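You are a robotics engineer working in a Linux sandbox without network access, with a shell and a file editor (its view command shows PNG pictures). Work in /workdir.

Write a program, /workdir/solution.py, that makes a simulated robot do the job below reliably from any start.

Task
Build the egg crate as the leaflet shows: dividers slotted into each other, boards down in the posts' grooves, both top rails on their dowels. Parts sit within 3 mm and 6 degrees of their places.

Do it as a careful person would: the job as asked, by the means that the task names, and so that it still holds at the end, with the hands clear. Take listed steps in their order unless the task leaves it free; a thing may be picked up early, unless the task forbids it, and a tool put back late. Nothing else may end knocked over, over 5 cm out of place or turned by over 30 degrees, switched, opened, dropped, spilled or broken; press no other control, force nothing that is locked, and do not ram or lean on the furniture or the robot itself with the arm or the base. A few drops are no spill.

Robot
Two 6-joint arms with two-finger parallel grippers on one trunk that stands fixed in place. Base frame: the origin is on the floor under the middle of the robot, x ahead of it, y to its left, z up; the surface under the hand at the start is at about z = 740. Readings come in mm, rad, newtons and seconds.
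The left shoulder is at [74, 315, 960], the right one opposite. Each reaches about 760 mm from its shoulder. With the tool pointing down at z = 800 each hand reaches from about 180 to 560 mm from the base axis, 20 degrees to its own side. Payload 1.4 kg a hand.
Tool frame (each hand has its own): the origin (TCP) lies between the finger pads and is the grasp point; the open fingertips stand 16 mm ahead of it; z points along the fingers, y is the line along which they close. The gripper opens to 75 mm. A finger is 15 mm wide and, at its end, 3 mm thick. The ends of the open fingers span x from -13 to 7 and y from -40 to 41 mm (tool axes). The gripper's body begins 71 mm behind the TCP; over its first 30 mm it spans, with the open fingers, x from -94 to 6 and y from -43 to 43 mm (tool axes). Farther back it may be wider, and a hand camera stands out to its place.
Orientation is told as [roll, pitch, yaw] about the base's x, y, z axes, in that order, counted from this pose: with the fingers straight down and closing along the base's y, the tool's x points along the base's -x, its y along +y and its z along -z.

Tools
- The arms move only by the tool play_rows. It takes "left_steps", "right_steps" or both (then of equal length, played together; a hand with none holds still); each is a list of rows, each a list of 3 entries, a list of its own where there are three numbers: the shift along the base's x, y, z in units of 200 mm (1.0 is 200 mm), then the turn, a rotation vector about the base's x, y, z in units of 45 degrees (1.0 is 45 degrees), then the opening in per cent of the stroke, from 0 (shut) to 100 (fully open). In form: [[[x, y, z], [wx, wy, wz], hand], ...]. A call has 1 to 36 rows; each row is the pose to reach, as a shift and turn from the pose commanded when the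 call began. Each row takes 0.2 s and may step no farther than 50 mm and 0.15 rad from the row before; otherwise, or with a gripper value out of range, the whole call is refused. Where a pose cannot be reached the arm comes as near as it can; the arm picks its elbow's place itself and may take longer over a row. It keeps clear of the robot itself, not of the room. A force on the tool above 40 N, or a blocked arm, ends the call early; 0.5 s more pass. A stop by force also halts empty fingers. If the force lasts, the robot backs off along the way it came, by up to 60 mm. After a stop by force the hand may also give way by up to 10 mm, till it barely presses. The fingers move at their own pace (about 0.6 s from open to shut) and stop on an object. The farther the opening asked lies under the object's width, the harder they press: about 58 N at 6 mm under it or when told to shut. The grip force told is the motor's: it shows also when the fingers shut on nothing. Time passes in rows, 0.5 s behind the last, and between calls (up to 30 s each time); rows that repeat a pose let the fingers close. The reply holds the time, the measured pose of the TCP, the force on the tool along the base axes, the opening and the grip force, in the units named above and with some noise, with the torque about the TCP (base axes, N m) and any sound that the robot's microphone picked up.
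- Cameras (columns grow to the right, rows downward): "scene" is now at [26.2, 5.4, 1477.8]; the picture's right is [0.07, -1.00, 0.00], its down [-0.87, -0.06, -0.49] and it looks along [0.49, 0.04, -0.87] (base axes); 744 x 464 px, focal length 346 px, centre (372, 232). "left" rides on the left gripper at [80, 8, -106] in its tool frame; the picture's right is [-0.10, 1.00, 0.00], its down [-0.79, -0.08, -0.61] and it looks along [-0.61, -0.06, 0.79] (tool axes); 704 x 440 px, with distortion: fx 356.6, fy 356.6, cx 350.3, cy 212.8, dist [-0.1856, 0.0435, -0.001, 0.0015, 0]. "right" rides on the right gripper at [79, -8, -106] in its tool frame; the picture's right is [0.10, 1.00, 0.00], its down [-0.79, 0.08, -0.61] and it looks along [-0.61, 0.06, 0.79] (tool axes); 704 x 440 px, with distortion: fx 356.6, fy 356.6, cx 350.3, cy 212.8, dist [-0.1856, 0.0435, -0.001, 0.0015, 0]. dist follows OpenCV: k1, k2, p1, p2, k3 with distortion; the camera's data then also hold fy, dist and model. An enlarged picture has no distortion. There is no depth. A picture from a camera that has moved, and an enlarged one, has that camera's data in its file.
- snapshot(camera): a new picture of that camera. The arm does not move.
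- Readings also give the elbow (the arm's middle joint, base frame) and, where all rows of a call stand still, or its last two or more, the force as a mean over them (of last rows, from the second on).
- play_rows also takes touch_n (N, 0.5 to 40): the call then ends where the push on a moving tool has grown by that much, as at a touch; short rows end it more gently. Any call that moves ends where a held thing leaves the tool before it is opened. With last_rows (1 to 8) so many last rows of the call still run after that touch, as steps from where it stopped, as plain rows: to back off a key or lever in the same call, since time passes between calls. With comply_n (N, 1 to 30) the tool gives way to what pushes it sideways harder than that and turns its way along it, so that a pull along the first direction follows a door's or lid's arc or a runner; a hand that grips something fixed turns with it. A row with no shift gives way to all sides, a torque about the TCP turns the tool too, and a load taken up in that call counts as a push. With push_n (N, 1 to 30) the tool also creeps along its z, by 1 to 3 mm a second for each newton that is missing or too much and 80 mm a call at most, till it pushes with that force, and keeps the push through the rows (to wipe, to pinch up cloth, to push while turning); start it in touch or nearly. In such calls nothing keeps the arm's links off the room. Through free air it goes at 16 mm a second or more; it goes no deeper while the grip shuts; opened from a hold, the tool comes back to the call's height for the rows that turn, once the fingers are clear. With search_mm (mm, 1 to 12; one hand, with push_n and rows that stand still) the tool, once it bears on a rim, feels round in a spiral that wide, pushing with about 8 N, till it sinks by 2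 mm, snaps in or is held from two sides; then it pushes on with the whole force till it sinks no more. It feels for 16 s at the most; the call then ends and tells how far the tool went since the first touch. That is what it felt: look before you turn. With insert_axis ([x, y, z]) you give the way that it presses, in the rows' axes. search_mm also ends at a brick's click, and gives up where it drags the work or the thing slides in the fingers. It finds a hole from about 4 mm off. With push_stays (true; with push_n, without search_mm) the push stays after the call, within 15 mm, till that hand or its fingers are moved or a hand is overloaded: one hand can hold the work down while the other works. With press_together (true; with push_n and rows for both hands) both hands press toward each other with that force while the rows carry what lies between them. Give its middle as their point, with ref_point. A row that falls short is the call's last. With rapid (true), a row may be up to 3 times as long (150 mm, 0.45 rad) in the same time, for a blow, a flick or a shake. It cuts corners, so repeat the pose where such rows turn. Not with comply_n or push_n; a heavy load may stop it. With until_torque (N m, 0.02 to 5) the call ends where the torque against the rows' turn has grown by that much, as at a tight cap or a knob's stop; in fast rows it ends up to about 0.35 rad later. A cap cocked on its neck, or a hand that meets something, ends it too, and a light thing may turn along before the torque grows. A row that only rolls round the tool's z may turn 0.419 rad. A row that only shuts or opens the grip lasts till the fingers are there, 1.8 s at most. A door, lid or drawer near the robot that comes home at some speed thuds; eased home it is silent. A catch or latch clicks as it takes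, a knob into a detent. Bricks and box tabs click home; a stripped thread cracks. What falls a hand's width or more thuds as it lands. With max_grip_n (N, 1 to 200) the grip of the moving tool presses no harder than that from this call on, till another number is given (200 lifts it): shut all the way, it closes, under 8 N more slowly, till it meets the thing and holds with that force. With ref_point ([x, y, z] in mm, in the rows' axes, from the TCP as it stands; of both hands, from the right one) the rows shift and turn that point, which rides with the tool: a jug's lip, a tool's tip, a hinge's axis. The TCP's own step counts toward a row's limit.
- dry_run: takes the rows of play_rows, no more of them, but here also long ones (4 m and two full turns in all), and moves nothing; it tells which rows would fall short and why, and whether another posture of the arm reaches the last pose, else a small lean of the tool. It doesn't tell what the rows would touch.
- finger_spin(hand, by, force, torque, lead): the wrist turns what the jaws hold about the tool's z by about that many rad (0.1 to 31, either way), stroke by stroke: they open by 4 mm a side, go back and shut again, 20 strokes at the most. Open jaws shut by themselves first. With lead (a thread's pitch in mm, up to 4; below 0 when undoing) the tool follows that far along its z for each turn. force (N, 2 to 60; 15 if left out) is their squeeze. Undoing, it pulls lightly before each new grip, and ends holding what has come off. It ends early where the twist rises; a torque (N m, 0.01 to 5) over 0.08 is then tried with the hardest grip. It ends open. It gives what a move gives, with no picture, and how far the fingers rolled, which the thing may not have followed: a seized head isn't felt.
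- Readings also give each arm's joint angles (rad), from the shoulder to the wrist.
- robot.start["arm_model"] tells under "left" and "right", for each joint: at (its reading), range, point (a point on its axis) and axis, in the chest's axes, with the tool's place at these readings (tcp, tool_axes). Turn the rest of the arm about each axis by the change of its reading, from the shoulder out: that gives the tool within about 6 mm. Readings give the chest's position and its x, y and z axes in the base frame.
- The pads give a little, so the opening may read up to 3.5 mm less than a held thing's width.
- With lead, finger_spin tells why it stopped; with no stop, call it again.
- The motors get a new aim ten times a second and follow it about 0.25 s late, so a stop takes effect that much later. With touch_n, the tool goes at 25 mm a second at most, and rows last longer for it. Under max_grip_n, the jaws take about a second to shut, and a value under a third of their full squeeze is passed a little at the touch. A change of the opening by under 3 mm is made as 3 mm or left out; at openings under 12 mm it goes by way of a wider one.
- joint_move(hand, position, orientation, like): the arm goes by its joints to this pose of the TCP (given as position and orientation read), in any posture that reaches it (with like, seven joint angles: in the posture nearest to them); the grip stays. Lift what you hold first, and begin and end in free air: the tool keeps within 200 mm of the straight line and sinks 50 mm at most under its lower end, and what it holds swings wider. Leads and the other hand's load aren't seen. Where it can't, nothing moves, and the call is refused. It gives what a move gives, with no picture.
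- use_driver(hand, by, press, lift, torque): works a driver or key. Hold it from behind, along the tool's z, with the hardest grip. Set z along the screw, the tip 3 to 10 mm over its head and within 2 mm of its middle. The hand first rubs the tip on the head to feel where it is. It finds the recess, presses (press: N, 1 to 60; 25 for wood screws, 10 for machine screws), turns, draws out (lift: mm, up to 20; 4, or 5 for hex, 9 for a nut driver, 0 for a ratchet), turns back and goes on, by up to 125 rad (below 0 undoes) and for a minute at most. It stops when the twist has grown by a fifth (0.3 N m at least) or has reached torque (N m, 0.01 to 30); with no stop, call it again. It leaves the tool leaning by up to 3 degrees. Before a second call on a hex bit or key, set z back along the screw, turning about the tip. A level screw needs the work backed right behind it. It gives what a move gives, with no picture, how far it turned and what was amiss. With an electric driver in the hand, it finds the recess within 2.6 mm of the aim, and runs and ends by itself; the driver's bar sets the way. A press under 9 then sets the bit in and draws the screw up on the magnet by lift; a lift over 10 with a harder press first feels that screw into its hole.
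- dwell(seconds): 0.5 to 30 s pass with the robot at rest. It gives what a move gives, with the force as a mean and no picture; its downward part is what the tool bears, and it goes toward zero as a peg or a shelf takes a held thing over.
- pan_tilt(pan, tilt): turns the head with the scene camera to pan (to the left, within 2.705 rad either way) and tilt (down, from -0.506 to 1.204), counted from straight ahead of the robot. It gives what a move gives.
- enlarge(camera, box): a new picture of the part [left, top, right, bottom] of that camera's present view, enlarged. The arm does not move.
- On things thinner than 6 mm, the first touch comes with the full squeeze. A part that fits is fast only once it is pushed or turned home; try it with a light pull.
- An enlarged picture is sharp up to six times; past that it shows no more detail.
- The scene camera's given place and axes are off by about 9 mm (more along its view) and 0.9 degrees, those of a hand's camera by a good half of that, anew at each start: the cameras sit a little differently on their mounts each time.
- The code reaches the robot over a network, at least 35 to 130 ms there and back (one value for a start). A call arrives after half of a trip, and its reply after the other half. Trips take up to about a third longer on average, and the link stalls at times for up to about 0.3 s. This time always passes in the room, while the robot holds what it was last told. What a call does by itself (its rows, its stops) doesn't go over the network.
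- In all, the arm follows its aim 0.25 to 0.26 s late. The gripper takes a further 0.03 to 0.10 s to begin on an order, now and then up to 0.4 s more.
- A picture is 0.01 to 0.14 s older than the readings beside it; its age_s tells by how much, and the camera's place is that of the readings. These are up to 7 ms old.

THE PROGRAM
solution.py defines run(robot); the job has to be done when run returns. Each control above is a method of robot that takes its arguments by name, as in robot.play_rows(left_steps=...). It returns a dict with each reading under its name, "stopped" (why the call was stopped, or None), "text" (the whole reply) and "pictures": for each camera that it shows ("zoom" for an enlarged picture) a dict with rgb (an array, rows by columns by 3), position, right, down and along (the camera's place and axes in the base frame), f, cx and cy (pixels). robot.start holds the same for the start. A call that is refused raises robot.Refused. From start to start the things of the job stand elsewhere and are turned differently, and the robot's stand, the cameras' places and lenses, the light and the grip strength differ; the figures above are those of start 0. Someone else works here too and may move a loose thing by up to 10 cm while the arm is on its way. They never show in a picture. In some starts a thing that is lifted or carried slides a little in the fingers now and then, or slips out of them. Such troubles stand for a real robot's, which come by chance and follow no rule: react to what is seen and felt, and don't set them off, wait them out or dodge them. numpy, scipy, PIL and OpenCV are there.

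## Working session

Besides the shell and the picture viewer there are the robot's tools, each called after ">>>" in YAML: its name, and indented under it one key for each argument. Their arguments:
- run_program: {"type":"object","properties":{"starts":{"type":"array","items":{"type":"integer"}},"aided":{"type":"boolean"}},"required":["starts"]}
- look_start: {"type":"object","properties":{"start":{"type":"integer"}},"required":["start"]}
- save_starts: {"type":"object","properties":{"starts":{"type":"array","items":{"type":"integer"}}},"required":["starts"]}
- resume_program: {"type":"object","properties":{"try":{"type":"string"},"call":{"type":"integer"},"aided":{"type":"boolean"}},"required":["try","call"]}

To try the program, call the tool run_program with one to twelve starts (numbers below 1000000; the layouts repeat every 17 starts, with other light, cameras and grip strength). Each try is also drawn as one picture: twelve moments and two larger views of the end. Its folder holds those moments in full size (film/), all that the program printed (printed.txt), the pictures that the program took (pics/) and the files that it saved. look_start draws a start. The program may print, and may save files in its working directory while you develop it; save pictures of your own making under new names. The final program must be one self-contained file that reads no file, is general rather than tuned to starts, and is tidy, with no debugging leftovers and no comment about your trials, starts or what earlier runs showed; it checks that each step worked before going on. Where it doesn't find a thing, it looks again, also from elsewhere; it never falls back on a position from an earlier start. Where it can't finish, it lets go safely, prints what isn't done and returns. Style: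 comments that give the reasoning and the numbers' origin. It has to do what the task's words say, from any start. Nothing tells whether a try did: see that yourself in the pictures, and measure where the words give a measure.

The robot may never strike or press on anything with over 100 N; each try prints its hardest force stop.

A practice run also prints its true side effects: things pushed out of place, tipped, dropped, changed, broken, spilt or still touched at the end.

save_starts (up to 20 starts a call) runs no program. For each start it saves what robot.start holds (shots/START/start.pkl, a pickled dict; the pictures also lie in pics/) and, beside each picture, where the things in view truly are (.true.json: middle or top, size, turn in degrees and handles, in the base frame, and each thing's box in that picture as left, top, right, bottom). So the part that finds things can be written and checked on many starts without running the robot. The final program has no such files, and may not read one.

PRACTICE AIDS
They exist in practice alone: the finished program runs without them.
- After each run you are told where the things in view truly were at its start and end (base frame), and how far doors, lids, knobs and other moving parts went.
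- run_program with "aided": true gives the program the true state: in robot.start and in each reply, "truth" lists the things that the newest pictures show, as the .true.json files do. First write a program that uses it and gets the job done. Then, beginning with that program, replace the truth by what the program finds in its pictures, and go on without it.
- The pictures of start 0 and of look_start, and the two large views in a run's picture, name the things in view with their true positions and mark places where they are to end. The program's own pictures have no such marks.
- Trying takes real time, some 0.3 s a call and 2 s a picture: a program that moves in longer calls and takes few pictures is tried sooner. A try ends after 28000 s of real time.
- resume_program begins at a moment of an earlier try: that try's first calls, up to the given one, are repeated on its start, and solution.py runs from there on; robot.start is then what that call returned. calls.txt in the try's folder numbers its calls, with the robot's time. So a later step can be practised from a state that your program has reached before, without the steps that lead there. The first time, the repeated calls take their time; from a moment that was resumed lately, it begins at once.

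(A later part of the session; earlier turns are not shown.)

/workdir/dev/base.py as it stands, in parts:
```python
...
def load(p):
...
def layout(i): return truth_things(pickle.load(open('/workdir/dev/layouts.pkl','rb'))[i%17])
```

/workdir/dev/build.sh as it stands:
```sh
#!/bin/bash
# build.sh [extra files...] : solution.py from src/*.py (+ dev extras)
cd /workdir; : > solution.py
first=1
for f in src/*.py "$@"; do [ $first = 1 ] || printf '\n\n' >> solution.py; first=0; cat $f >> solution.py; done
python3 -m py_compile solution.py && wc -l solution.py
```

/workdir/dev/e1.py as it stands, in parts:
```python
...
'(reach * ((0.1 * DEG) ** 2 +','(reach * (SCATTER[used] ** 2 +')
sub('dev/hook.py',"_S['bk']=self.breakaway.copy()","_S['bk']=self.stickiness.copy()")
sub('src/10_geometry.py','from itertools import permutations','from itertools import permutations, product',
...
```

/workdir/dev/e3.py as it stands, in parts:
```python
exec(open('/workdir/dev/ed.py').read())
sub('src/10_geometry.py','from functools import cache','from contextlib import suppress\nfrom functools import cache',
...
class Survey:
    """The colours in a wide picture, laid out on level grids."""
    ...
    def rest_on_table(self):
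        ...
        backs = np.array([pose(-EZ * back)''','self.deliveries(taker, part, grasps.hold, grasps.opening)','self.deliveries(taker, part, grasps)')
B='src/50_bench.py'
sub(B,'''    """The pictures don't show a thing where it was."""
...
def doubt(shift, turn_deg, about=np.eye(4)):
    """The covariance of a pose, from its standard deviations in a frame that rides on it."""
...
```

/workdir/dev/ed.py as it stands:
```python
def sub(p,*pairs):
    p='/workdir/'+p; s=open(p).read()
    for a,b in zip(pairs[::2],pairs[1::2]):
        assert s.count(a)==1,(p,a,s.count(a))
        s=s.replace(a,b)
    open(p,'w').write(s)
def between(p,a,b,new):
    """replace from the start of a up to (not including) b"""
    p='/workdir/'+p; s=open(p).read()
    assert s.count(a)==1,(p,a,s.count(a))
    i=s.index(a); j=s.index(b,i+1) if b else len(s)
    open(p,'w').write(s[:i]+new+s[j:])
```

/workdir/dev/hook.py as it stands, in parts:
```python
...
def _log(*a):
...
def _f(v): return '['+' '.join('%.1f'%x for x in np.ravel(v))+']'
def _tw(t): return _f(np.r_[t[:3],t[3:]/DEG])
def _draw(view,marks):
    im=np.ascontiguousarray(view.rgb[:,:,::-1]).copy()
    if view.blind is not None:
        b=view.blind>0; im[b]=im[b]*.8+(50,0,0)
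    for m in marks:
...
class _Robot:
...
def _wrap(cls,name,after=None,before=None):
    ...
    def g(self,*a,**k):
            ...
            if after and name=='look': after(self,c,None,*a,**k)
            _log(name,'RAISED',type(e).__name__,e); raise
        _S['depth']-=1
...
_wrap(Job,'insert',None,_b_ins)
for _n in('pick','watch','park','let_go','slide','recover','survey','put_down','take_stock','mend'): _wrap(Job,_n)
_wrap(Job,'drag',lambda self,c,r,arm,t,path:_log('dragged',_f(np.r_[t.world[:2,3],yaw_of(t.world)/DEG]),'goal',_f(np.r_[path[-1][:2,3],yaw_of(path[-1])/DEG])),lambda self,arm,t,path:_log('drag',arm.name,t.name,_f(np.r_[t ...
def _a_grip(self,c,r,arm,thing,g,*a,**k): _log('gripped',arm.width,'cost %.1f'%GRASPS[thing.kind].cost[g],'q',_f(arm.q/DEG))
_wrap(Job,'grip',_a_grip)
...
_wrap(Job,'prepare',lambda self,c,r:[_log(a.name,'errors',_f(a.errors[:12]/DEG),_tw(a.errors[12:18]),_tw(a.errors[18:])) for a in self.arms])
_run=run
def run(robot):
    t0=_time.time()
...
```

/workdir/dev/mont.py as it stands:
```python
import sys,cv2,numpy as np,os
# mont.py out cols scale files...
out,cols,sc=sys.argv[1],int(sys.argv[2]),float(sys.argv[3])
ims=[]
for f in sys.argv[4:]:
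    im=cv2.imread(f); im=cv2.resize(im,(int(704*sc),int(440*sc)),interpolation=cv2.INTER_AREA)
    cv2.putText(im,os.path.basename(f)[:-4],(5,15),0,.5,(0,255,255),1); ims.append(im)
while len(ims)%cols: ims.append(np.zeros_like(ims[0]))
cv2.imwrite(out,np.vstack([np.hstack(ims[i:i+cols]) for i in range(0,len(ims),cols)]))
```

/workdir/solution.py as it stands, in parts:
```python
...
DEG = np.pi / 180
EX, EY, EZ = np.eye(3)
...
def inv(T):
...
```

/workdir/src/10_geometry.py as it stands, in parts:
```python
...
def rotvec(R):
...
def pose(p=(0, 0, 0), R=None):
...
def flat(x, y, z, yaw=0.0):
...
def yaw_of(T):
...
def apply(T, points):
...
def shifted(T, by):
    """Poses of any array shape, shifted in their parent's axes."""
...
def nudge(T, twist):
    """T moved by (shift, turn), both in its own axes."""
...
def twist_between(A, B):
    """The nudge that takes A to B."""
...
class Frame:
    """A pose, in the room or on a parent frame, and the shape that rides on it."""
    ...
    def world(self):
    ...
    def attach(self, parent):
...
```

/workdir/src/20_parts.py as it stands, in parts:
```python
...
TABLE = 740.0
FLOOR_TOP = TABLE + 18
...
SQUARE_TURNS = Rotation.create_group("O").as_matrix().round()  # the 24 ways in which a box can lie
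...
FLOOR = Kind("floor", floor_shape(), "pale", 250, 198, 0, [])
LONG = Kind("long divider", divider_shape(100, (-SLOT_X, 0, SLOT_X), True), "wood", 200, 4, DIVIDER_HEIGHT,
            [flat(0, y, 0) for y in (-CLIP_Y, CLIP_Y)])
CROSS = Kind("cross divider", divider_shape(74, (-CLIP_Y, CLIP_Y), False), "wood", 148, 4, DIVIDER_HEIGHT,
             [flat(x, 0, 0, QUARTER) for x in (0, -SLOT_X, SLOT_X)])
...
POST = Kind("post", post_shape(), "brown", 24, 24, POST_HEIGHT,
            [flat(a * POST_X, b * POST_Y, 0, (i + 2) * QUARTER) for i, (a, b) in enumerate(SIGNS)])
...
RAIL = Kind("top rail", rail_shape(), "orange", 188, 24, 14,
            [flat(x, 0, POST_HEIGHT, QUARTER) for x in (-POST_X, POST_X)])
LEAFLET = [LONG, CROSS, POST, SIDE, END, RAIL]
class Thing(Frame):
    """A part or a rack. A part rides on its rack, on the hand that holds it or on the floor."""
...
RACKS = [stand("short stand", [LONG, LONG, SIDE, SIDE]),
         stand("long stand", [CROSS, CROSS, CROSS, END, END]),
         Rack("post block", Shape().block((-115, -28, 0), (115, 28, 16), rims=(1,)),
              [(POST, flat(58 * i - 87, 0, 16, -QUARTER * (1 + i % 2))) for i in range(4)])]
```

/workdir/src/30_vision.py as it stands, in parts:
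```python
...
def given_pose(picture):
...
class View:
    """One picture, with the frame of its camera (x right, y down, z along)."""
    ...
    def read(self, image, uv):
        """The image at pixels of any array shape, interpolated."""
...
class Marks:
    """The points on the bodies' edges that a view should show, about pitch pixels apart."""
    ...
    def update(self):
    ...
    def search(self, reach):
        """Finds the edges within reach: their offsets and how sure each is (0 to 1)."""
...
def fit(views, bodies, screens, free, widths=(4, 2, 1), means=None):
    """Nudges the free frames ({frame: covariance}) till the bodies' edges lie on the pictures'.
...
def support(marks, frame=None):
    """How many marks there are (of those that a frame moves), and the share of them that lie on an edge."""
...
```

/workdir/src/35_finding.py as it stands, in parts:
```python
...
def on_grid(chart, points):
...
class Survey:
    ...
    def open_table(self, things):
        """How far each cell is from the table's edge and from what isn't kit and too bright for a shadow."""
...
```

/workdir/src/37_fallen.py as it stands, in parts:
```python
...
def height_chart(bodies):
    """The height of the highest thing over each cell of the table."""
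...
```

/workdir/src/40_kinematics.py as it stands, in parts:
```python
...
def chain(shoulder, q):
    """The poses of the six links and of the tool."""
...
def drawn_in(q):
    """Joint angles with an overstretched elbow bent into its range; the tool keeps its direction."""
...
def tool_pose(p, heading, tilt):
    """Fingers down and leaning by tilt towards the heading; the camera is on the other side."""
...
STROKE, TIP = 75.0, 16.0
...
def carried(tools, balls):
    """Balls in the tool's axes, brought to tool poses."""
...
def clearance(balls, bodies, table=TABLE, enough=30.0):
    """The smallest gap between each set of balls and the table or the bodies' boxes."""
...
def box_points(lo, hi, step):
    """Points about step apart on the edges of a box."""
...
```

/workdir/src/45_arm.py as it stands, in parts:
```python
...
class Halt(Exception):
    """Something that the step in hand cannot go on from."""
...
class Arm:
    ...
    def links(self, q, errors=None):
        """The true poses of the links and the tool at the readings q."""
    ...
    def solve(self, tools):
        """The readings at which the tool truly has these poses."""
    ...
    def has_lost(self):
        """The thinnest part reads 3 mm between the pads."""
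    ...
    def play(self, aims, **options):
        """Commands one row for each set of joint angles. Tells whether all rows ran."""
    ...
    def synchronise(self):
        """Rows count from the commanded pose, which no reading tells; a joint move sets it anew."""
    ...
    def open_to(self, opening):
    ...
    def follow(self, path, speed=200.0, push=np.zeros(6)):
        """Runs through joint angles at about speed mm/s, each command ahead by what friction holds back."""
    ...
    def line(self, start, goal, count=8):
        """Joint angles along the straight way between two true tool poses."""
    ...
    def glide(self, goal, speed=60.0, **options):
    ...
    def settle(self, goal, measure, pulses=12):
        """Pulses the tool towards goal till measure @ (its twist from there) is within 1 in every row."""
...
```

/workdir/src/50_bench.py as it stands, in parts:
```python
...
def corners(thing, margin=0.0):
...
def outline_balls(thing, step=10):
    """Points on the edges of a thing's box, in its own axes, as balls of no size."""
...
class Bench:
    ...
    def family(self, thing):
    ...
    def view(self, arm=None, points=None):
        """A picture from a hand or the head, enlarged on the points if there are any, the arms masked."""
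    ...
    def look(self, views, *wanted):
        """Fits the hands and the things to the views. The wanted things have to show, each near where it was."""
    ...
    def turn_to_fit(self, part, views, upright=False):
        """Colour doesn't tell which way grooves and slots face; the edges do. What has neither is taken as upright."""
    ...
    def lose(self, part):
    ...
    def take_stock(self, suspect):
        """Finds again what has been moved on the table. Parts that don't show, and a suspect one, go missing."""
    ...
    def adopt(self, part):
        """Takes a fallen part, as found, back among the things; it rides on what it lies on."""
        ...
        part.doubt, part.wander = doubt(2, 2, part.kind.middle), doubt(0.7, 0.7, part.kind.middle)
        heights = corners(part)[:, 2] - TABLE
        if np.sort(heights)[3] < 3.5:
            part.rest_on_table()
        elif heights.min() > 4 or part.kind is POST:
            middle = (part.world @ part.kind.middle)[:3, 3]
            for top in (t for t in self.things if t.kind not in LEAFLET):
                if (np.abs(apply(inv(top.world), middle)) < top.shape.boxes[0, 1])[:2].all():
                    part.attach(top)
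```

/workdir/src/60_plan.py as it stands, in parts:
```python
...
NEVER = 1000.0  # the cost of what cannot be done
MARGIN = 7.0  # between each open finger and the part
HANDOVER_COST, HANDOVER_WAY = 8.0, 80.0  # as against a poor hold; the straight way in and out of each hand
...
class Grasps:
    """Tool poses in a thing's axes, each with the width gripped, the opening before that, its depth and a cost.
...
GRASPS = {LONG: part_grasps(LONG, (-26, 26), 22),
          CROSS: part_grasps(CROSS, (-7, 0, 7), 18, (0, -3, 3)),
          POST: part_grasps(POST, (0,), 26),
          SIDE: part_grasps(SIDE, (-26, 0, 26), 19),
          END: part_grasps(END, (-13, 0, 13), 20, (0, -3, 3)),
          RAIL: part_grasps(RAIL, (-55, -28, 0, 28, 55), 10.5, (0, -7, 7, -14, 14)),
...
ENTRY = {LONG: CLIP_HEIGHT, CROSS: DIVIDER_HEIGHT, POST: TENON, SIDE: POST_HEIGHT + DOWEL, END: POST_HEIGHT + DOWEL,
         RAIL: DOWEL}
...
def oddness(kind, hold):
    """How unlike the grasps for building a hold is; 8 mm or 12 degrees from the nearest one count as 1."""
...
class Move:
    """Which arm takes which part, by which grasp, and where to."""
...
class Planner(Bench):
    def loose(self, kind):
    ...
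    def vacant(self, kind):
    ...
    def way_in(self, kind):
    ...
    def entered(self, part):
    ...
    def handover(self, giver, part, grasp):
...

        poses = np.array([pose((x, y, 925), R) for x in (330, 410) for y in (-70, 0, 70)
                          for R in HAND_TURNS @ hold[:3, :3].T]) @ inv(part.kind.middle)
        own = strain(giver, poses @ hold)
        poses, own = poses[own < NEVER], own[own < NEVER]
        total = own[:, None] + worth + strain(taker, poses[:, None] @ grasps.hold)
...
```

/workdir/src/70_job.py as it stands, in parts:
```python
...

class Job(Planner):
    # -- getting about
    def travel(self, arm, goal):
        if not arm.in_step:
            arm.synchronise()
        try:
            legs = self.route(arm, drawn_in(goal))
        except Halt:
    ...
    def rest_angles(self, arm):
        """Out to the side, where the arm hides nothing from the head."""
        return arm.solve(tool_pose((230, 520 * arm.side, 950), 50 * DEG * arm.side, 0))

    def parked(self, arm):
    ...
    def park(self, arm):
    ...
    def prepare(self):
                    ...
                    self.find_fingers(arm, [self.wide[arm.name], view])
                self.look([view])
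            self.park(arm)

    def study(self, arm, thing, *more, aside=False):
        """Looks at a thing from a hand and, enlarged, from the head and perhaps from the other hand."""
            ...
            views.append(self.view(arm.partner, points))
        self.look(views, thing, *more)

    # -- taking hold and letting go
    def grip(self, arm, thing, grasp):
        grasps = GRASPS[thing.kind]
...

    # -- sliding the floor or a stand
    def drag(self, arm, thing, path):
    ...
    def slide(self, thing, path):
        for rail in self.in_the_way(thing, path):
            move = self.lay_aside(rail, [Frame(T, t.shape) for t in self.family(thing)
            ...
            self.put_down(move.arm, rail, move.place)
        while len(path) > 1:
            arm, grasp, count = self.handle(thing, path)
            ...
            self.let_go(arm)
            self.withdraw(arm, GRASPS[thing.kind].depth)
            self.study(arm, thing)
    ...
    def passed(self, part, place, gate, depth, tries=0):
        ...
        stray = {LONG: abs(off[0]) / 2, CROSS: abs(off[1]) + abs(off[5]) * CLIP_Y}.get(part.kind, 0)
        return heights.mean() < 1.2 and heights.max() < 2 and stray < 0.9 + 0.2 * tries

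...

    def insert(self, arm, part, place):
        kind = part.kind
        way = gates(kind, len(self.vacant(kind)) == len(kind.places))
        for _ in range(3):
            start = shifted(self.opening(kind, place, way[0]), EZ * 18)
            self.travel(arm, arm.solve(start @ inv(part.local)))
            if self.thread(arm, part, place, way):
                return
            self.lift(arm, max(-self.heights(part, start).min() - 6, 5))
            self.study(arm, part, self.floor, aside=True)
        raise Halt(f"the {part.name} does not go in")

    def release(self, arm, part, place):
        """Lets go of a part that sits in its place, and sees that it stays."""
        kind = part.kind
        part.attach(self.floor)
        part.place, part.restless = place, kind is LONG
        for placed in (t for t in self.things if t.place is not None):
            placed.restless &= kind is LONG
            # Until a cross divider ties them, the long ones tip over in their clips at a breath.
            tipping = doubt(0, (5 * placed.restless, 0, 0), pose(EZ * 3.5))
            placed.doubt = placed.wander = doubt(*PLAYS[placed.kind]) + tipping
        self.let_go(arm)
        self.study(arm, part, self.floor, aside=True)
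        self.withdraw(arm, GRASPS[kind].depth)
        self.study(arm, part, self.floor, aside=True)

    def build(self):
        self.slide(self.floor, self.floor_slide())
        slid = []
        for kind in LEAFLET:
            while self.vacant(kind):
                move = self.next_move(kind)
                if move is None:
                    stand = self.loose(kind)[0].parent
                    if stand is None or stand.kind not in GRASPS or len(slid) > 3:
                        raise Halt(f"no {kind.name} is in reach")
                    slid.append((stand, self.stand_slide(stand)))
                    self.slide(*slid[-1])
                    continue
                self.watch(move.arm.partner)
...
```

```bash
cd /workdir && export OMP_NUM_THREADS=1 && cat > dev/e4.py <<'EOF'
exec(open('/workdir/dev/ed.py').read())
B='src/50_bench.py'
sub(B,'''        heights = corners(part)[:, 2] - TABLE
''','''        middle = part.world @ part.kind.middle
        heights = apply(middle, box_points(-part.kind.size / 2, part.kind.size / 2, 1e3))[:, 2] - TABLE
''','''        elif heights.min() > 4 or part.kind is POST:
            middle = (part.world @ part.kind.middle)[:3, 3]
''','''        elif heights.min() > 4:
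''','apply(inv(top.world), middle))','apply(inv(top.world), middle[:3, 3]))')
J='src/70_job.py'
sub(J,'''class Job(Planner):
''','''class Job(Planner):
    def __init__(self, robot):
        super().__init__(robot)
        self.ready, self.work_place, self.slid = False, None, []
        self.moves_left = 45  # 15 parts, and two more goes at each

''','''                self.look([view])
            self.park(arm)
''','''                self.look([view])
            self.park(arm)
        self.ready = True
''','''        self.look(views, thing, *more)
''','''        self.look(views, thing, *more)
        return views
''')
between(J,'    def grip(self','    # -- sliding the floor or a stand','''    def grip(self, arm, thing, grasp, standoff=22):
        measure = gauge(np.eye(4), [(0, 0, TIP / 2)], (2, 0.8, 1.2), (1.2, 2, 1))

        def target(back):
            return thing.world @ grasp.take @ pose(-EZ * back)

        arm.open_to(grasp.opening)
        self.travel(arm, arm.solve(target(grasp.depth + standoff)))
        self.study(arm, thing)
        for back in [grasp.depth + 22] * (standoff > 22) + [grasp.depth + 5, 0]:
            arm.glide(target(back))
            arm.settle(target(back), measure / 2, 4)
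            self.study(arm, thing)
        if arm.settle(target(0), measure, 6) > 3:
            self.study(arm, thing)
            if arm.settle(target(0), measure, 8) > 4:
                raise Halt(f"the fingers did not get round the {thing.name}")
        arm.open_to(0)
        # The pads give by up to 3.5 mm.
        if not max(grasp.width - 4.5, 1.2) < arm.width < grasp.width + 3:
            raise Halt(f"the fingers closed to {arm.width:.1f} mm on the {thing.name}")

    def seize(self, arm, part, grasp):
        """The pads square a gripped part up; within their plane it stays as it was, and may slide later."""
        offset = twist_between(np.eye(4), inv(arm.hand.world) @ part.world @ grasp.take)
        part.parent, part.place, part.restless, arm.held = arm.hand, None, True, part
        part.local = nudge(np.eye(4), offset * (1, 0, 1, 0, 1, 0)) @ inv(grasp.hold)
        rocking = 0.4 if grasp.width < 30 else 2  # a board that is held by its edges can rock
        part.doubt = doubt((2, 0.5, 2), (rocking, 2, 0.4), grasp.hold)
        part.wander = doubt((2, 0.05, 2), (rocking / 8, 2, 0.05), grasp.hold)

    def holding(self, arm):
        """The grasp that an arm has by now on its part."""
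        hold = inv(arm.held.local)
        return Grasps(hold, hold, *np.array([arm.width, min(round(arm.width) + 1 + 2 * MARGIN, STROKE), 20, 0]))

    def pick(self, move):
        arm, part = move.arm, move.part
        racks = [part.parent] if part.parent else []
        self.grip(arm, part, move.grasp)
        self.seize(arm, part, move.grasp)
        if self.entered(part) is None:
            self.lift(arm, 24)
        views = self.study(arm, part, *racks)
        if part.fallen:
            self.turn_to_fit(part, views)

    def let_go(self, arm):
        arm.play([arm.q] * 2)
        arm.held = None
        arm.open_to(arm.width + 1 + 2 * MARGIN)

    def withdraw(self, arm, way=42):
        arm.follow(drawn_in(arm.line(arm.hand.world, arm.hand.world @ pose(-EZ * way))), 60)

    def put_down(self, arm, spot):
        """Lays the held part on the table."""
        part = arm.held
        self.travel(arm, arm.solve(shifted(spot, EZ * 16) @ inv(part.local)))
        self.study(arm, part)
        self.lower(arm, part, shifted(spot, -EZ))
        arm.play([arm.q] * 2)
        part.rest_on_table()
        self.let_go(arm)
        self.withdraw(arm)
        self.study(arm, part)

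    def set_aside(self, arm):
        self.put_down(arm, self.lay_aside(arm.held, [(0, Move(arm, arm.held, self.holding(arm)))]).place)

    def clear_away(self, part, swept=()):
        move = self.lay_aside(part, self.pickings(part), swept)
        self.park(move.arm.partner)
        self.pick(move)
        self.put_down(move.arm, move.place)

    def hand_over(self, move):
        taker, giver, part = move.arm, move.arm.partner, move.part
        self.park(taker)
        self.travel(giver, giver.solve(move.place @ inv(part.local)))
        self.study(giver, part)
        self.grip(taker, part, move.grasp, HANDOVER_WAY - move.grasp.depth)
        giver.held = None
        self.seize(taker, part, move.grasp)
        self.let_go(giver)
        self.withdraw(giver, HANDOVER_WAY)
        views = self.study(taker, part, aside=True)
        if part.fallen:
            self.turn_to_fit(part, views)

''')
between(J,'        for rail in self.in_the_way(thing, path):','        while len(path) > 1:','''        for part in self.in_the_way(thing, path):
            self.clear_away(part, [Frame(T, t.shape) for t in self.family(thing)
                                   for T in path[::2] @ inv(thing.world) @ t.world])
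''')
sub(J,'self.withdraw(arm, GRASPS[thing.kind].depth)','self.withdraw(arm)',
'return heights.mean() < 1.2 and heights.max() < 2 and stray < 0.9 + 0.2 * tries','''# What a stiff hold keeps from the last millimetres drops home when it is let go.
        extra = (0, 0.2, 0.6, 2.5, 2.5)[tries]
        return heights.mean() < 1.2 + extra and heights.max() < 2 + extra and stray < 0.9 + 0.2 * tries''')
between(J,'    def insert(self',None,'''    def insert(self, arm, part, place):
        """Up to three goes from above; a part that others rest on is only pushed down, never drawn out."""
        kind, way = part.kind, self.way_in(part.kind)
        buried = any(t.place is not None and LEAFLET.index(t.kind) > LEAFLET.index(kind) for t in self.things)
        for _ in range(3):
            start = shifted(self.opening(kind, place, way[0]), EZ * 18)
            if self.entered(part) is None:
                self.travel(arm, arm.solve(start @ inv(part.local)))
            if self.thread(arm, part, place, way) or buried and self.entered(part) is not None:
                return
            self.lift(arm, max(-self.heights(part, start).min() - 6, 5))
            self.study(arm, part, self.floor, aside=True)
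        raise Halt(f"the {part.name} does not go in")

    def seat(self, part):
        """Counts a part as built in if it sits well inside the task's 3 mm and 6 degrees of a place."""
        place, tied = self.entered(part), len(self.vacant(CROSS)) < len(CROSS.places)
        if place is not None:
            goal = self.floor.world @ place
            off = twist_between(goal, part.world)
            # Until a cross divider ties them, the long ones tip over in their clips at a breath.
            off[3] *= tied or part.kind is not LONG
            if np.linalg.norm(off[:3]) < 2.5 and np.linalg.norm(off[3:]) < 4.5 * DEG and self.heights(part, goal).max() < 3:
                part.attach(self.floor)
                part.place, part.fallen, tied = place, False, tied or part.kind is CROSS
        for placed in (t for t in self.things if t.place is not None):
            placed.restless = placed.kind is LONG and not tied
            tipping = doubt(0, (5 * placed.restless, 0, 0), pose(EZ * 3.5))
            placed.doubt = placed.wander = doubt(*PLAYS[placed.kind]) + tipping

    def release(self, arm, part):
        """Lets go of a part in its place, and sees whether it stays."""
        arm.play([arm.q] * 2)
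        part.attach(self.floor)
        part.doubt = part.wander = doubt(0.8, (5 if part.kind is LONG else 1, 0.7, 0.7))
        self.let_go(arm)
        self.study(arm, part, self.floor, aside=True)
        self.withdraw(arm)
        views = self.study(arm, part, self.floor, aside=True)
        if part.fallen and part.kind is POST:
            self.turn_to_fit(part, views, upright=True)
        self.seat(part)

    def deliver(self, arm, planned=None):
        """Builds in the held part, or passes it to the other hand if it cannot be built in as it is held."""
        part, place = arm.held, self.entered(arm.held)
        if place is None:
            grasp = self.holding(arm)
            places, costs = self.deliveries(arm, part, grasp[None], lenient=True)
            costs = costs[:, 0] + oddness(part.kind, grasp.hold) - [3 * np.array_equal(p, planned) for p in places]
            if costs.min() > HANDOVER_COST:
                cost, move = self.handover(arm, part, grasp)
                if cost < min(costs.min(), NEVER):
                    return self.hand_over(move)
            if costs.min() > 40:
                return self.set_aside(arm)
            place = places[costs.argmin()]
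        self.watch(arm.partner)
        self.insert(arm, part, place)
        self.release(arm, part)

    # -- the whole
    def advance(self, kind):
        """Does the next thing that is needed to build in a part of this kind."""
        for arm in self.arms:
            if arm.held:
                return self.deliver(arm) if arm.held.kind is kind else self.set_aside(arm)
        for part in self.family(self.floor)[1:]:
            if part.kind is not kind and part.place is None and self.entered(part) is None:
                return self.clear_away(part)
        parts = [t for t in self.loose(kind) if t.fallen or t.parent is self.floor][:1] or self.loose(kind)
        move, stand = self.next_move(parts), parts[0].parent
        if move is None and stand and stand.kind in RACKS[:2] and all(stand is not s for s, _ in self.slid):
            self.slid.append((stand, self.stand_slide(stand)))
            return self.slide(*self.slid[-1])
        move = move or self.fetch(parts[0])
        if move is None:
            raise Halt(f"no {kind.name} is in reach")
        self.watch(move.arm.partner)
        self.pick(move)
        self.deliver(move.arm, move.place)

    def slide_back(self):
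        stand, path = self.slid[-1]
        away = np.linalg.norm((path - stand.world)[:, :2, 3], axis=1)
        # If someone else has moved it since, it stays where they put it.
        if away.min() < 30:
            self.slide(stand, path[:away.argmin() + 1][::-1])
        self.slid.pop()

    def inspect(self):
        """With the hands clear, measures every part afresh from three sides."""
        for arm in self.arms:
            self.watch(arm)
        parts = self.family(self.floor)[1:]
        for part in parts:
            part.doubt = part.wander = doubt(0.7, 0.8)
        self.look([self.view(arm, corners(self.floor, 40)) for arm in (None, *self.arms)], self.floor)
        for part in parts:
            count, share = support(self.marks, part)
            part.place = None
            if count > 30 and share < 0.3:
                self.lose(part)
            else:
                self.seat(part)

    def undone(self):
        return [kind for kind in LEAFLET if self.vacant(kind)]

    def build(self):
        while self.moves_left:
            self.moves_left -= 1
            while self.missing:
                self.find_fallen(self.missing[0])
            if self.work_place is None or np.abs(corners(self.floor) - self.work_place).max() > 40:
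                self.slide(self.floor, self.floor_slide())
                self.work_place = corners(self.floor)
            if self.undone():
                self.advance(self.undone()[0])
            elif self.slid:
                self.slide_back()
            else:
                self.inspect()
                if not self.undone():
                    return

    # -- after trouble
    def get_clear(self):
        """Brings both hands out of the work; only a part that is truly held stays in the fingers."""
        reply = self.robot.dwell(seconds=1.0)
        for arm in self.arms:
            arm.read(reply)
            if arm.has_lost():
                self.lose(arm.held)
                arm.held = None
        for arm in sorted(self.arms, key=lambda a: a.held is not None):
            if not arm.in_step:
                arm.synchronise()
            if arm.held is None and arm.grip == 0:
                self.let_go(arm)
            if arm.held is None and self.gaps(arm, arm.q[None])[0] < 20:
                self.withdraw(arm)
            elif arm.held and self.entered(arm.held) is not None:
                self.lift(arm, ENTRY[arm.held.kind] + 5)
        for arm in sorted(self.arms, key=lambda a: a.held is not None):
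            self.park(arm)

    def recover(self, trouble):
        self.get_clear()
        for arm in self.arms:
            if arm.held:
                arm.held.doubt = arm.held.doubt + 20 * arm.held.wander
                self.study(arm, arm.held)
        self.take_stock(getattr(trouble, "thing", None))

    def find_fallen(self, part):
        """Looks for a missing part from the head, and then with a hand from one side after another."""
        kind, last, chart = part.kind, part.world, height_chart(self.things)
        for arm in self.arms:
            self.park(arm)
        clues = [self.clues(self.view(), kind)]
        for reach in (80, 80, 160, 300):
            part.local, _ = locate(kind, clues, chart, last, reach, self.rng)
            spot = (part.world @ kind.middle)[:3, 3]
            views = [self.view(None, spot + box_points(np.full(3, -110), np.full(3, 110), 1e3) * (1, 1, 0.3))]
            arm, goal = self.overlook(spot, [c.view.camera.world[:3, 2] for c in clues])
            arm.open_to(STROKE)
            self.travel(arm, goal)
            views.append(self.view(arm))
            with suppress(Changed):
                self.look(views[::-1])
            views[1].camera = Frame(arm.camera.world)
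            clues += [self.clues(view, kind) for view in views]
            part.local, score = locate(kind, clues[1:], chart, last, reach, self.rng)
            self.turn_to_fit(part, views)
            marks, _ = fit(views, [part], self.things + [part, self.trunk], {part: doubt(2, 2, kind.middle)}, (2, 1))
            count, share = support(marks)
            if score > 0.5 and count > 40 and share > 0.5:
                self.adopt(part)
                return self.seat(part)
            self.park(arm)
        raise Halt(f"the {part.name} could not be found")

    def finish(self):
        """Lets go of whatever is still held, takes the hands away and tells what is left."""
        for step in (self.get_clear, *[lambda a=arm: self.set_aside(a) for arm in self.arms if arm.held], self.get_clear):
            with suppress(Halt, ValueError, self.robot.Refused):
                step()
        left = [f"{len(self.vacant(kind))} {kind.name}" for kind in self.undone()]
        print("Not built in: " + ", ".join(left) if left else "The crate is built.")


def run(robot):
    job, trouble = Job(robot), None
    for _ in range(14):
        try:
            if not job.ready:
                job.prepare()
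            elif trouble:
                job.recover(trouble)
            job.build()
            break
        except (Halt, ValueError, robot.Refused) as why:
            print("Trouble:", why)
            trouble = why
    job.finish()
''')
H='dev/hook.py'
sub(H,"""    if view.blind is not None:
        b=view.blind>0; im[b]=im[b]*.8+(50,0,0)""","""    b=view.blind>0; im[b]=im[b]*.8+(50,0,0)""",
"_log(name,'RAISED',type(e).__name__,e); raise","""_log(name,'RAISED',type(e).__name__,e) if not hasattr(e,'_seen') else 0
            if not isinstance(e,Halt) and not hasattr(e,'_seen'): _log(_tb.format_exc())
            e._seen=1; raise""",
"'recover','survey','put_down','take_stock','mend')","'recover','put_down','take_stock','hand_over','clear_away','set_aside','inspect','finish','lose','slide_back')",
"'cost %.1f'%GRASPS[thing.kind].cost[g]","'w%.0f d%.0f cost %.1f'%(g.width,g.depth,g.cost)",
"_run=run\n","""def _a_seat(self,c,r,part):
    _log('seat',part.name,'OK' if part.place is not None else 'NO',_tw(twist_between(self.floor.world@c,part.world)) if c is not None else 'not entered')
_wrap(Job,'seat',_a_seat,lambda self,part:self.entered(part))
_wrap(Job,'advance',None,lambda self,kind:None)
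_wrap(Job,'turn_to_fit',lambda self,c,r,part,*a,**k:_log('turned',part.name,_tw(twist_between(c,part.local))) if part.fallen and not np.allclose(c,part.local) else 0,lambda self,part,*a,**k:part.local)
def _a_ff(self,c,r,part): _log('found',part.name,_f((part.world@part.kind.middle)[:3,3]),'up',_f(part.world[2,:3]*10),'on',part.parent and part.parent.name)
_wrap(Job,'find_fallen',_a_ff)
_locate=locate
def locate(kind,clues,chart,last,reach,rng):
    t0=_time.time(); T,s=_locate(kind,clues,chart,last,reach,rng); _S['loc']=_S.get('loc',0)+1; job=_S['job']
    _log('locate#%d %.0fs'%(_S['loc'],_time.time()-t0),kind.name,'score %.2f'%s,_f((T@kind.middle)[:3,3]),'up',_f(T[2,:3]*10))
    views=[c.view for c in clues]; p=Thing(kind,T); ms=[Marks(v,[p],job.things+[p]) for v in views]; ms=[m for m in ms if len(m.uv)]
    for m in ms: m.search(4)
    cv2.imwrite('loc%03d.jpg'%_S['loc'],np.hstack([_draw(v,ms) for v in views[-2:]]),[cv2.IMWRITE_JPEG_QUALITY,88])
    _pickle.dump(dict(kind=kind.name,last=last,reach=reach,T=T,open=job.open_table,things=[(t.name,t.world) for t in job.things],
        views=[dict(rgb=cv2.imencode('.png',v.rgb)[1],f=v.f,centre=v.centre,dist=v.dist,blind=np.packbits(v.blind),T=v.camera.world) for v in views]),open('loc%03d.pkl'%_S['loc'],'wb'))
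    return T,s
_wrap(Job,'prepare',None,lambda self:_S.update(job=self))
_run=run
""")
open('/workdir/dev/drop.py','w').write('''# ---- development only: opens the fingers on the way, to practise the recovery
DROP_CHANCE, SHIFT_CHANCE = 0.35, 0.1
_route,_travel,_dropped=Planner.route,Job.travel,[]
def _travel_drop(self,arm,goal):
    rng=_S.setdefault('rng',np.random.default_rng(int(abs(self.robot.start['left_position'][0])*1000)))
    part=arm.held
    if part is None or part in _dropped or _sys._getframe(1).f_code.co_name not in('insert','put_down'): return _travel(self,arm,goal)
    _dropped.append(part)
    if rng.random()>DROP_CHANCE: return _travel(self,arm,goal)
    path=np.vstack([arm.q]+self.route(arm,drawn_in(goal))); P=chain(arm.shoulder,path)[-1][:,:3,3]
    way=np.r_[0,np.cumsum(np.linalg.norm(np.diff(P,axis=0),axis=1))]; n=max(2,np.searchsorted(way,way[-1]*rng.random()**1.5))
    arm.follow(path[1:n+1]); _log('INDUCED DROP',part.name,_f(part.world[:3,3]))
    arm.held=None; arm.open_to(arm.width+16); arm.play([arm.q]*2); arm.held=part; arm.open_to(0); arm.play([arm.q]*3)
    raise Halt('induced drop did not fall')
Job.travel=_travel_drop
''')
EOF
python3 dev/e4.py && dev/build.sh dev/hook.py && cat > dev/t17.py <<'EOF'
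exec(open('/workdir/dev/base.py').read())
class R: pass
def bench(i):
    r=R(); r.start=pickle.load(open(f'/workdir/shots/{i}/start.pkl','rb')); b=Job(r)
    b.things=layout(i); b.floor=[t for t in b.things if t.kind is FLOOR][0]
    for a in b.arms: a.errors[:]=0
    p=r.start['pictures']['scene']; v=View(p,Frame(given_pose(p))); b.open_table=Survey(v).open_table(b.things)
    for a in b.arms: go(b,a,b.rest_angles(a),False)
    return b
def go(b,a,q,plan=True):
    if plan:
        try: b.route(a,q)
        except Halt as e: print('   !!',e,q/DEG)
    a.q=q; a.hand.local=a.links(q)[-1]
def fmt(T): return '(%d,%d,%d)'%(T[0,3],T[1,3],yaw_of(T)/DEG)
# a kinematic stand-in for the robot
def _follow(a,path,*k,**kw): a.q=np.array(path[-1]); a.hand.local=a.links(a.q)[-1]; return True
Arm.follow=_follow; Arm.play=lambda a,aims,**k:True; Arm.synchronise=lambda a:None; Arm.settle=lambda a,goal,*k:(_follow(a,[a.solve(goal)]),0)[1]
def _open(a,o): a.width=min(o,75) if o else a.last
Arm.open_to=_open
Job.view=lambda *a,**k:None; Job.look=lambda *a,**k:None; Job.turn_to_fit=lambda *a,**k:None; Job.inspect=lambda s:None
_grip=Job.grip
def grip(s,arm,t,g,*a):
    arm.last=g.width-1; _grip(s,arm,t,g,*a); slant=np.linalg.norm(rotvec((inv(g.hold)@g.take)[:3,:3]))/DEG
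    print(' %s:%s%.1f%s'%(t.name[:2],arm.name[0],g.cost,'/%.0f'%slant if slant>1 else ''),end='')
Job.grip=grip
def drag(s,arm,t,path): hold=inv(t.world)@arm.hand.world; t.local=path[-1]; _follow(arm,[arm.solve(t.world@hold)]); print(fmt(t.world),end='')
Job.drag=drag
Job.thread=lambda s,arm,part,place,way:_follow(arm,[arm.solve(s.floor.world@place@inv(part.local))])
_ho=Job.hand_over
def ho(s,m): print(' HO',end=''); _ho(s,m)
Job.hand_over=ho
if __name__=='__main__':
  for i in map(int,sys.argv[1:]):
    b=bench(i); t0=time.time(); print(i,end='')
    try: b.build()
    except Halt as e: print('  HALT',e)
    print(' left',len(b.undone()),'t %.1f'%(time.time()-t0),flush=True)
EOF
(python3 dev/t17.py 13 7 0 1 2 3 4 5 > /tmp/a.txt 2>&1 &); python3 dev/t17.py 15 6 8 9 10 11 12 14 16 2>&1 | tail -30; sleep 5; tail -30 /tmp/a.txt
```

```text
2648 solution.py
15 fl:l0.0(340,20,0) lo:l0.3 lo:l0.3 cr:r0.1 cr:r0.1 cr:r0.3 po:l0.8 po:l0.8 po:l0.3 po:l0.1 si:l0.6 si:l0.3 en:r0.1 en:r0.8 to:r3.8/14 to:r0.5 left 0 t 12.9
6 to:l0.9 to:r0.9 fl:l0.1(360,0,-90) lo:l0.3 lo:l0.3 cr:r0.3 cr:r0.5 lo:r0.9(422,-261,-73) cr:r0.1 po:l1.0 po:l0.0 po:l0.3 po:l0.3 si:l0.3 si:l0.8 en:r0.5 en:r0.0 to:l0.0 to:r0.0 lo:r0.9(602,-201,-73) left 0 t 18.3
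8 to:r1.2 fl:l0.0(400,20,-29) lo:l0.3 lo:l0.3 cr:r0.3 cr:r0.3 cr:r0.3 po:l0.5 po:l0.3 po:l0.3 po:l0.8 si:l0.4 si:l0.4 en:r0.3 to:r0.9 lo:r0.0(428,-319,-90) en:r0.8 to:r0.1 to:r0.5 lo:r0.0(508,-319,-90) left 0 t 19.7
9 to:l0.9 to:r1.0 fl:l0.0(380,60,149) lo:l0.3 lo:l0.3 cr:r0.3 cr:r0.3 cr:r0.3 po:l0.5 po:l0.3 po:l0.5 po:l0.3 si:l0.3 si:l0.3 en:r0.5 en:r0.3 to:r0.5 to:l0.0 left 0 t 19.2
10 to:r0.9 to:r0.9 fl:l0.1(400,0,135) lo:l0.3 lo:l0.3 cr:r0.3 cr:r0.3 cr:r0.3 po:l1.3 po:l1.0 po:l1.0 po:l0.5 si:l0.6 si:l0.4 en:r0.3 to:r0.9 lo:r0.0(423,-263,-93) en:r0.3 to:r0.3 to:r0.3 lo:r0.0(523,-243,-93) left 0 t 21.3
11 to:r0.9 fl:r0.0(360,0,90) lo:l0.3 lo:l0.3 cr:r0.3 cr:r0.3 cr:r0.5 po:l0.3 po:l0.0 po:l1.0 po:l0.1 si:l0.8 si:l0.3 to:r0.9 lo:r0.6(431,-277,-71) en:r0.0 en:r0.8 to:r0.0 to:r0.5 lo:r0.6(591,-317,-71) left 0 t 17.4
12 fl:l0.0(420,40,150) lo:l0.3 lo:l0.3 cr:r0.3 cr:r0.5 cr:r0.3 po:l1.6 po:l1.0 po:l1.0 po:l0.5 si:l0.4 si:l0.6 en:r2.0/3 to:r0.9 lo:r0.0(424,-252,-78) en:r0.8 to:r0.8 to:r0.3 lo:r0.0(524,-192,-78) left 0 t 16.2
14 fl:l0.0(380,20,-45) lo:l0.3 lo:l0.3 cr:r2.0/3 cr:r0.3 cr:r0.3 po:l0.5 po:l0.5 po:l0.8 po:l0.8 si:l0.4 si:l0.4 to:r0.9 lo:r0.5(412,-244,-85) en:r0.3 en:r0.3 to:r0.3 to:r0.3 lo:r0.5(572,-204,-85) left 0 t 16.6
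16 fl:l0.1(420,20,135) lo:l0.4 lo:l0.3 cr:r0.3 cr:r0.3 cr:r0.3 po:l1.6 po:l0.5 po:l1.0 po:l1.0 si:l0.6 si:l0.4 en:r1.6 en:r0.8 to:r0.5 to:r0.3 left 0 t 10.8
13 to:r0.9 fl:l0.0(440,40,135) lo:l0.4 lo:l0.3 cr:r0.5 cr:r0.5 cr:r0.3 po:l1.0 po:l0.8 po:l0.5 po:l1.0 si:l0.6 si:l0.4 en:r0.5 lo:r0.0(420,-241,-83) en:r0.8 to:r0.5 to:r5.8/35 lo:r0.0(500,-221,-83) left 0 t 18.3
7 fl:l0.0(340,20,-179) lo:l0.3 lo:l0.3 cr:r0.1 cr:r0.3 cr:r0.1 po:l0.1 po:l0.0 po:l0.1 po:l0.8 si:l0.3 si:l0.6 en:r0.8 en:r0.0 to:r0.5 to:r3.8/14  HALT the right arm has no free way
 left 1 t 14.7
0 to:r0.9 fl:r0.3(460,0,135) lo:l0.6 lo:l0.4 cr:r0.3 cr:r0.5 cr:r0.3 po:l1.3 po:l1.3 po:l1.6 po:l0.5 si:l0.8 si:l0.6 en:r0.5 to:r1.1 lo:r0.0(432,-290,-81) en:r0.5 to:r0.8 to:r0.3 lo:r0.0(512,-250,-81) left 0 t 17.8
1 fl:l0.0(400,100,149) lo:l0.3 lo:l0.3 cr:r0.5 cr:r0.5 cr:r0.5 po:l1.3 po:l1.0 po:l1.0 po:l0.8 si:l0.3 si:l0.3 en:r1.6 en:r1.0 to:r0.8 to:r0.6 left 0 t 11.8
2 to:l0.9 fl:l0.3(460,40,-14) lo:l0.4 lo:l0.4 cr:r0.8 cr:r0.3 cr:r0.8 po:l0.8 po:l1.3 po:l0.5 po:l1.3 si:l0.8 si:l0.4 en:r0.5 en:r1.6 to:l0.0 to:r1.6 left 0 t 13.8
3 to:r0.9 fl:l0.1(420,20,-45) lo:l0.3 lo:l0.4 cr:r0.5 cr:r0.3 cr:r0.3 po:l1.0 po:l0.8 po:l0.5 po:l1.0 si:l0.4 si:l0.6 en:r0.5 en:r1.3 to:r0.3 to:r0.5 left 0 t 14.4
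4 fl:r0.0(380,0,-29) lo:l0.3 lo:l0.3 cr:r0.3 cr:r0.1 cr:r0.3 po:l0.8 po:l0.5 po:l0.1 po:l1.3 si:l0.6 si:l0.4 en:r0.1 en:r0.5 to:r0.0 to:r0.3 left 0 t 12.3
5 to:l1.0 fl:l0.3(400,20,119) lo:l0.3 lo:l0.3 cr:r0.3 cr:r0.3 cr:r0.3 po:l0.3 po:l0.8 po:l1.0 po:l0.3 si:l0.6 si:l0.3 en:r0.3 to:r0.9 lo:r0.0(407,-242,-83) en:r0.5 to:r0.1 to:l0.1 lo:r0.0(507,-242,-83) left 0 t 18.9
```

```bash
cd /workdir && export OMP_NUM_THREADS=1 && cat > dev/e5.py <<'EOF'
exec(open('/workdir/dev/ed.py').read())
P='src/60_plan.py'
between(P,'    def route(self','        short, legs = min(','''    def ladder(self, arm, q, level):
        """The lack of room, and the joint angles, on the way straight up to a level; under the trunk it first steps out."""
        T, options = arm.links(q)[-1], []
        for out in (0, 30):
            rungs = np.vstack([q] + [drawn_in(arm.solve(shifted(T, (out, 0, z))))
                                     for z in np.arange(level - T[2, 3], 5, -20)[::-1]])
            gaps = self.gaps(arm, rungs)
            options.append((3 * (min(gaps[0], 8) - 2 - gaps.min()), rungs))
            if options[0][0] <= 0 or T[0, 3] > 280:
                break
        return min(options, key=lambda option: option[0])

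    def route(self, arm, goal):
        """Three legs of joint angles: up, over everything at the lowest level that will do, and down."""
        options = []
        # A part that has fallen may stick up anywhere.
        for level in range(940 if self.missing else 780, 1061, 20):
            lacks, (up, down) = zip(*(self.ladder(arm, q, level) for q in (arm.q, goal)))
            over = np.linspace(up[-1], down[-1], int(np.abs(down[-1] - up[-1]).max() / (3 * DEG)) + 3)
            options.append((max(25 - self.gaps(arm, over).min(), *lacks), [up[1:], over[1:], down[::-1][1:]]))
            if options[-1][0] <= 0:
                break
''')
EOF
python3 dev/e5.py; python3 dev/t17.py 7; python3 dev/mont.py dev/a.png 2 1 shots/13/pics/000_scene.png shots/8/pics/000_scene.png; python3 -c "
import json;print([(x['name'],x['centre'],x.get('size'),x.get('yaw')) for x in json.load(open('/workdir/shots/13/pics/000_scene.true.json')) if 'eafl' in x['name']])" 2>&1 | tail -1
```

```text
7 fl:l0.0(340,20,-179) lo:l0.3 lo:l0.3 cr:r0.1 cr:r0.3 cr:r0.1 po:l0.1 po:l0.0 po:l0.1 po:l0.8 si:l0.3 si:l0.6 en:r0.8 en:r0.0 to:r0.5 to:r3.8/14 left 0 t 13.5
TypeError: string indices must be integers, not 'str'
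```

View /workdir/dev/a.png

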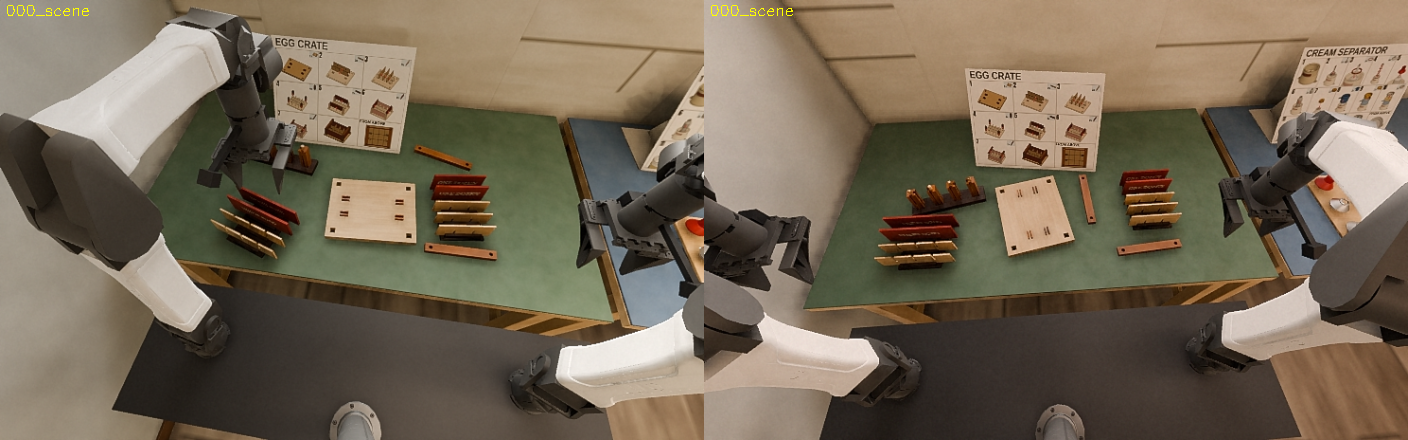

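```bash
cd /workdir && export OMP_NUM_THREADS=1 && cat > dev/e6.py <<'EOF'
exec(open('/workdir/dev/ed.py').read())
sub('src/60_plan.py','for x in (330, 410) for y in (-70, 0, 70)','for x in (330, 400, 470) for y in (-70, 0, 70)',
'''        own = strain(giver, poses @ hold)
''','''        # Should the part fall, it had better not be near the table's edge.
        own = strain(giver, poses @ hold) + 5 * np.maximum(1 - on_grid(self.open_table, poses[:, :3, 3]) / 100, 0)
''')
sub('src/70_job.py','''        """Out to the side, where the arm hides nothing from the head."""
        return arm.solve(tool_pose((230, 520 * arm.side, 950), 50 * DEG * arm.side, 0))
''','''        """Out to the side, where the arm hides nothing from the head; a part is kept over the table."""
        x, y = (420, 440) if arm.held else (230, 520)
        return arm.solve(tool_pose((x, y * arm.side, 950), 50 * DEG * arm.side, 0))
''')
EOF
python3 dev/e6.py; cat > dev/t23.py <<'EOF'
__name__='x'; exec(open('/workdir/dev/t17.py').read())
rng=np.random.default_rng(int(sys.argv[1]))
for n in range(int(sys.argv[2])):
    i=rng.integers(17); b=bench(i); b.floor.local=flat(400,20,FLOOR_TOP,rng.choice([0,-45,-90])*DEG)
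    b.things=[t for t in b.things if t.kind is not RAIL]+[Thing(RAIL,flat(330,y,TABLE,0)) for y in(-520,520)]
    kind=LEAFLET[n%6]
    for k in LEAFLET[:n%6]:
        for p,pl in zip(b.loose(k),k.places): p.parent=b.floor; p.local=p.place=pl
    part=b.loose(kind)[0]; b.lose(part)
    broad=SQUARE_TURNS[np.abs(SQUARE_TURNS[:,2,kind.size.argmin()]).argmax()]
    while True:
        part.local=flat(rng.uniform(280,600),rng.uniform(-420,420),TABLE+kind.size.min()/2,rng.uniform(0,6.3))@pose(R=broad)@inv(kind.middle)
        if clearance(carried(part.world,outline_balls(part)),b.things,table=0)>1: break
    b.adopt(part); t0=time.time(); print(i,kind.name,fmt(part.world),end='')
    try:
        for _ in range(4):
            if part.place is None: b.advance(kind)
    except Halt as e: print('  HALT',e,end='')
    print(' OK' if part.place is not None else ' NO','t %.1f'%(time.time()-t0),flush=True)
EOF
(python3 dev/t23.py 1 18 > /tmp/a.txt 2>&1 &); python3 dev/t23.py 2 18 2>&1 | tail -30; sleep 8; tail -30 /tmp/a.txt
```

```text
14 long divider (481,215,-22) lo:l2.0 HOTraceback (most recent call last):
  File "/workdir/dev/t23.py", line 17, in <module>
    if part.place is None: b.advance(kind)
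                           ~~~~~~~~~^^^^^^
  File "/workdir/src/70_job.py", line 402, in advance
    self.deliver(move.arm, move.place)
    ~~~~~~~~~~~~^^^^^^^^^^^^^^^^^^^^^^
  File "/workdir/src/70_job.py", line 375, in deliver
    return self.hand_over(move)
           ~~~~~~~~~~~~~~^^^^^^
  File "<string>", line 31, in ho
  File "/workdir/src/70_job.py", line 167, in hand_over
    self.grip(taker, part, move.grasp, HANDOVER_WAY - move.grasp.depth)
    ~~~~~~~~~^^^^^^^^^^^^^^^^^^^^^^^^^^^^^^^^^^^^^^^^^^^^^^^^^^^^^^^^^^
  File "<string>", line 24, in grip
  File "/workdir/src/70_job.py", line 95, in grip
    for back in [grasp.depth + 22] * (standoff > 22) + [grasp.depth + 5, 0]:
                ~~~~~~~~~~~~~~~~~~~^~~~~~~~~~~~~~~~~
TypeError: can't multiply sequence by non-int of type 'numpy.bool'
8 long divider (359,234,11) lo:l2.2 HOTraceback (most recent call last):
  File "/workdir/dev/t23.py", line 17, in <module>
    if part.place is None: b.advance(kind)
                           ~~~~~~~~~^^^^^^
  File "/workdir/src/70_job.py", line 402, in advance
    self.deliver(move.arm, move.place)
    ~~~~~~~~~~~~^^^^^^^^^^^^^^^^^^^^^^
  File "/workdir/src/70_job.py", line 375, in deliver
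    return self.hand_over(move)
           ~~~~~~~~~~~~~~^^^^^^
  File "<string>", line 31, in ho
  File "/workdir/src/70_job.py", line 167, in hand_over
    self.grip(taker, part, move.grasp, HANDOVER_WAY - move.grasp.depth)
    ~~~~~~~~~^^^^^^^^^^^^^^^^^^^^^^^^^^^^^^^^^^^^^^^^^^^^^^^^^^^^^^^^^^
  File "<string>", line 24, in grip
  File "/workdir/src/70_job.py", line 95, in grip
    for back in [grasp.depth + 22] * (standoff > 22) + [grasp.depth + 5, 0]:
                ~~~~~~~~~~~~~~~~~~~^~~~~~~~~~~~~~~~~
TypeError: can't multiply sequence by non-int of type 'numpy.bool'
```

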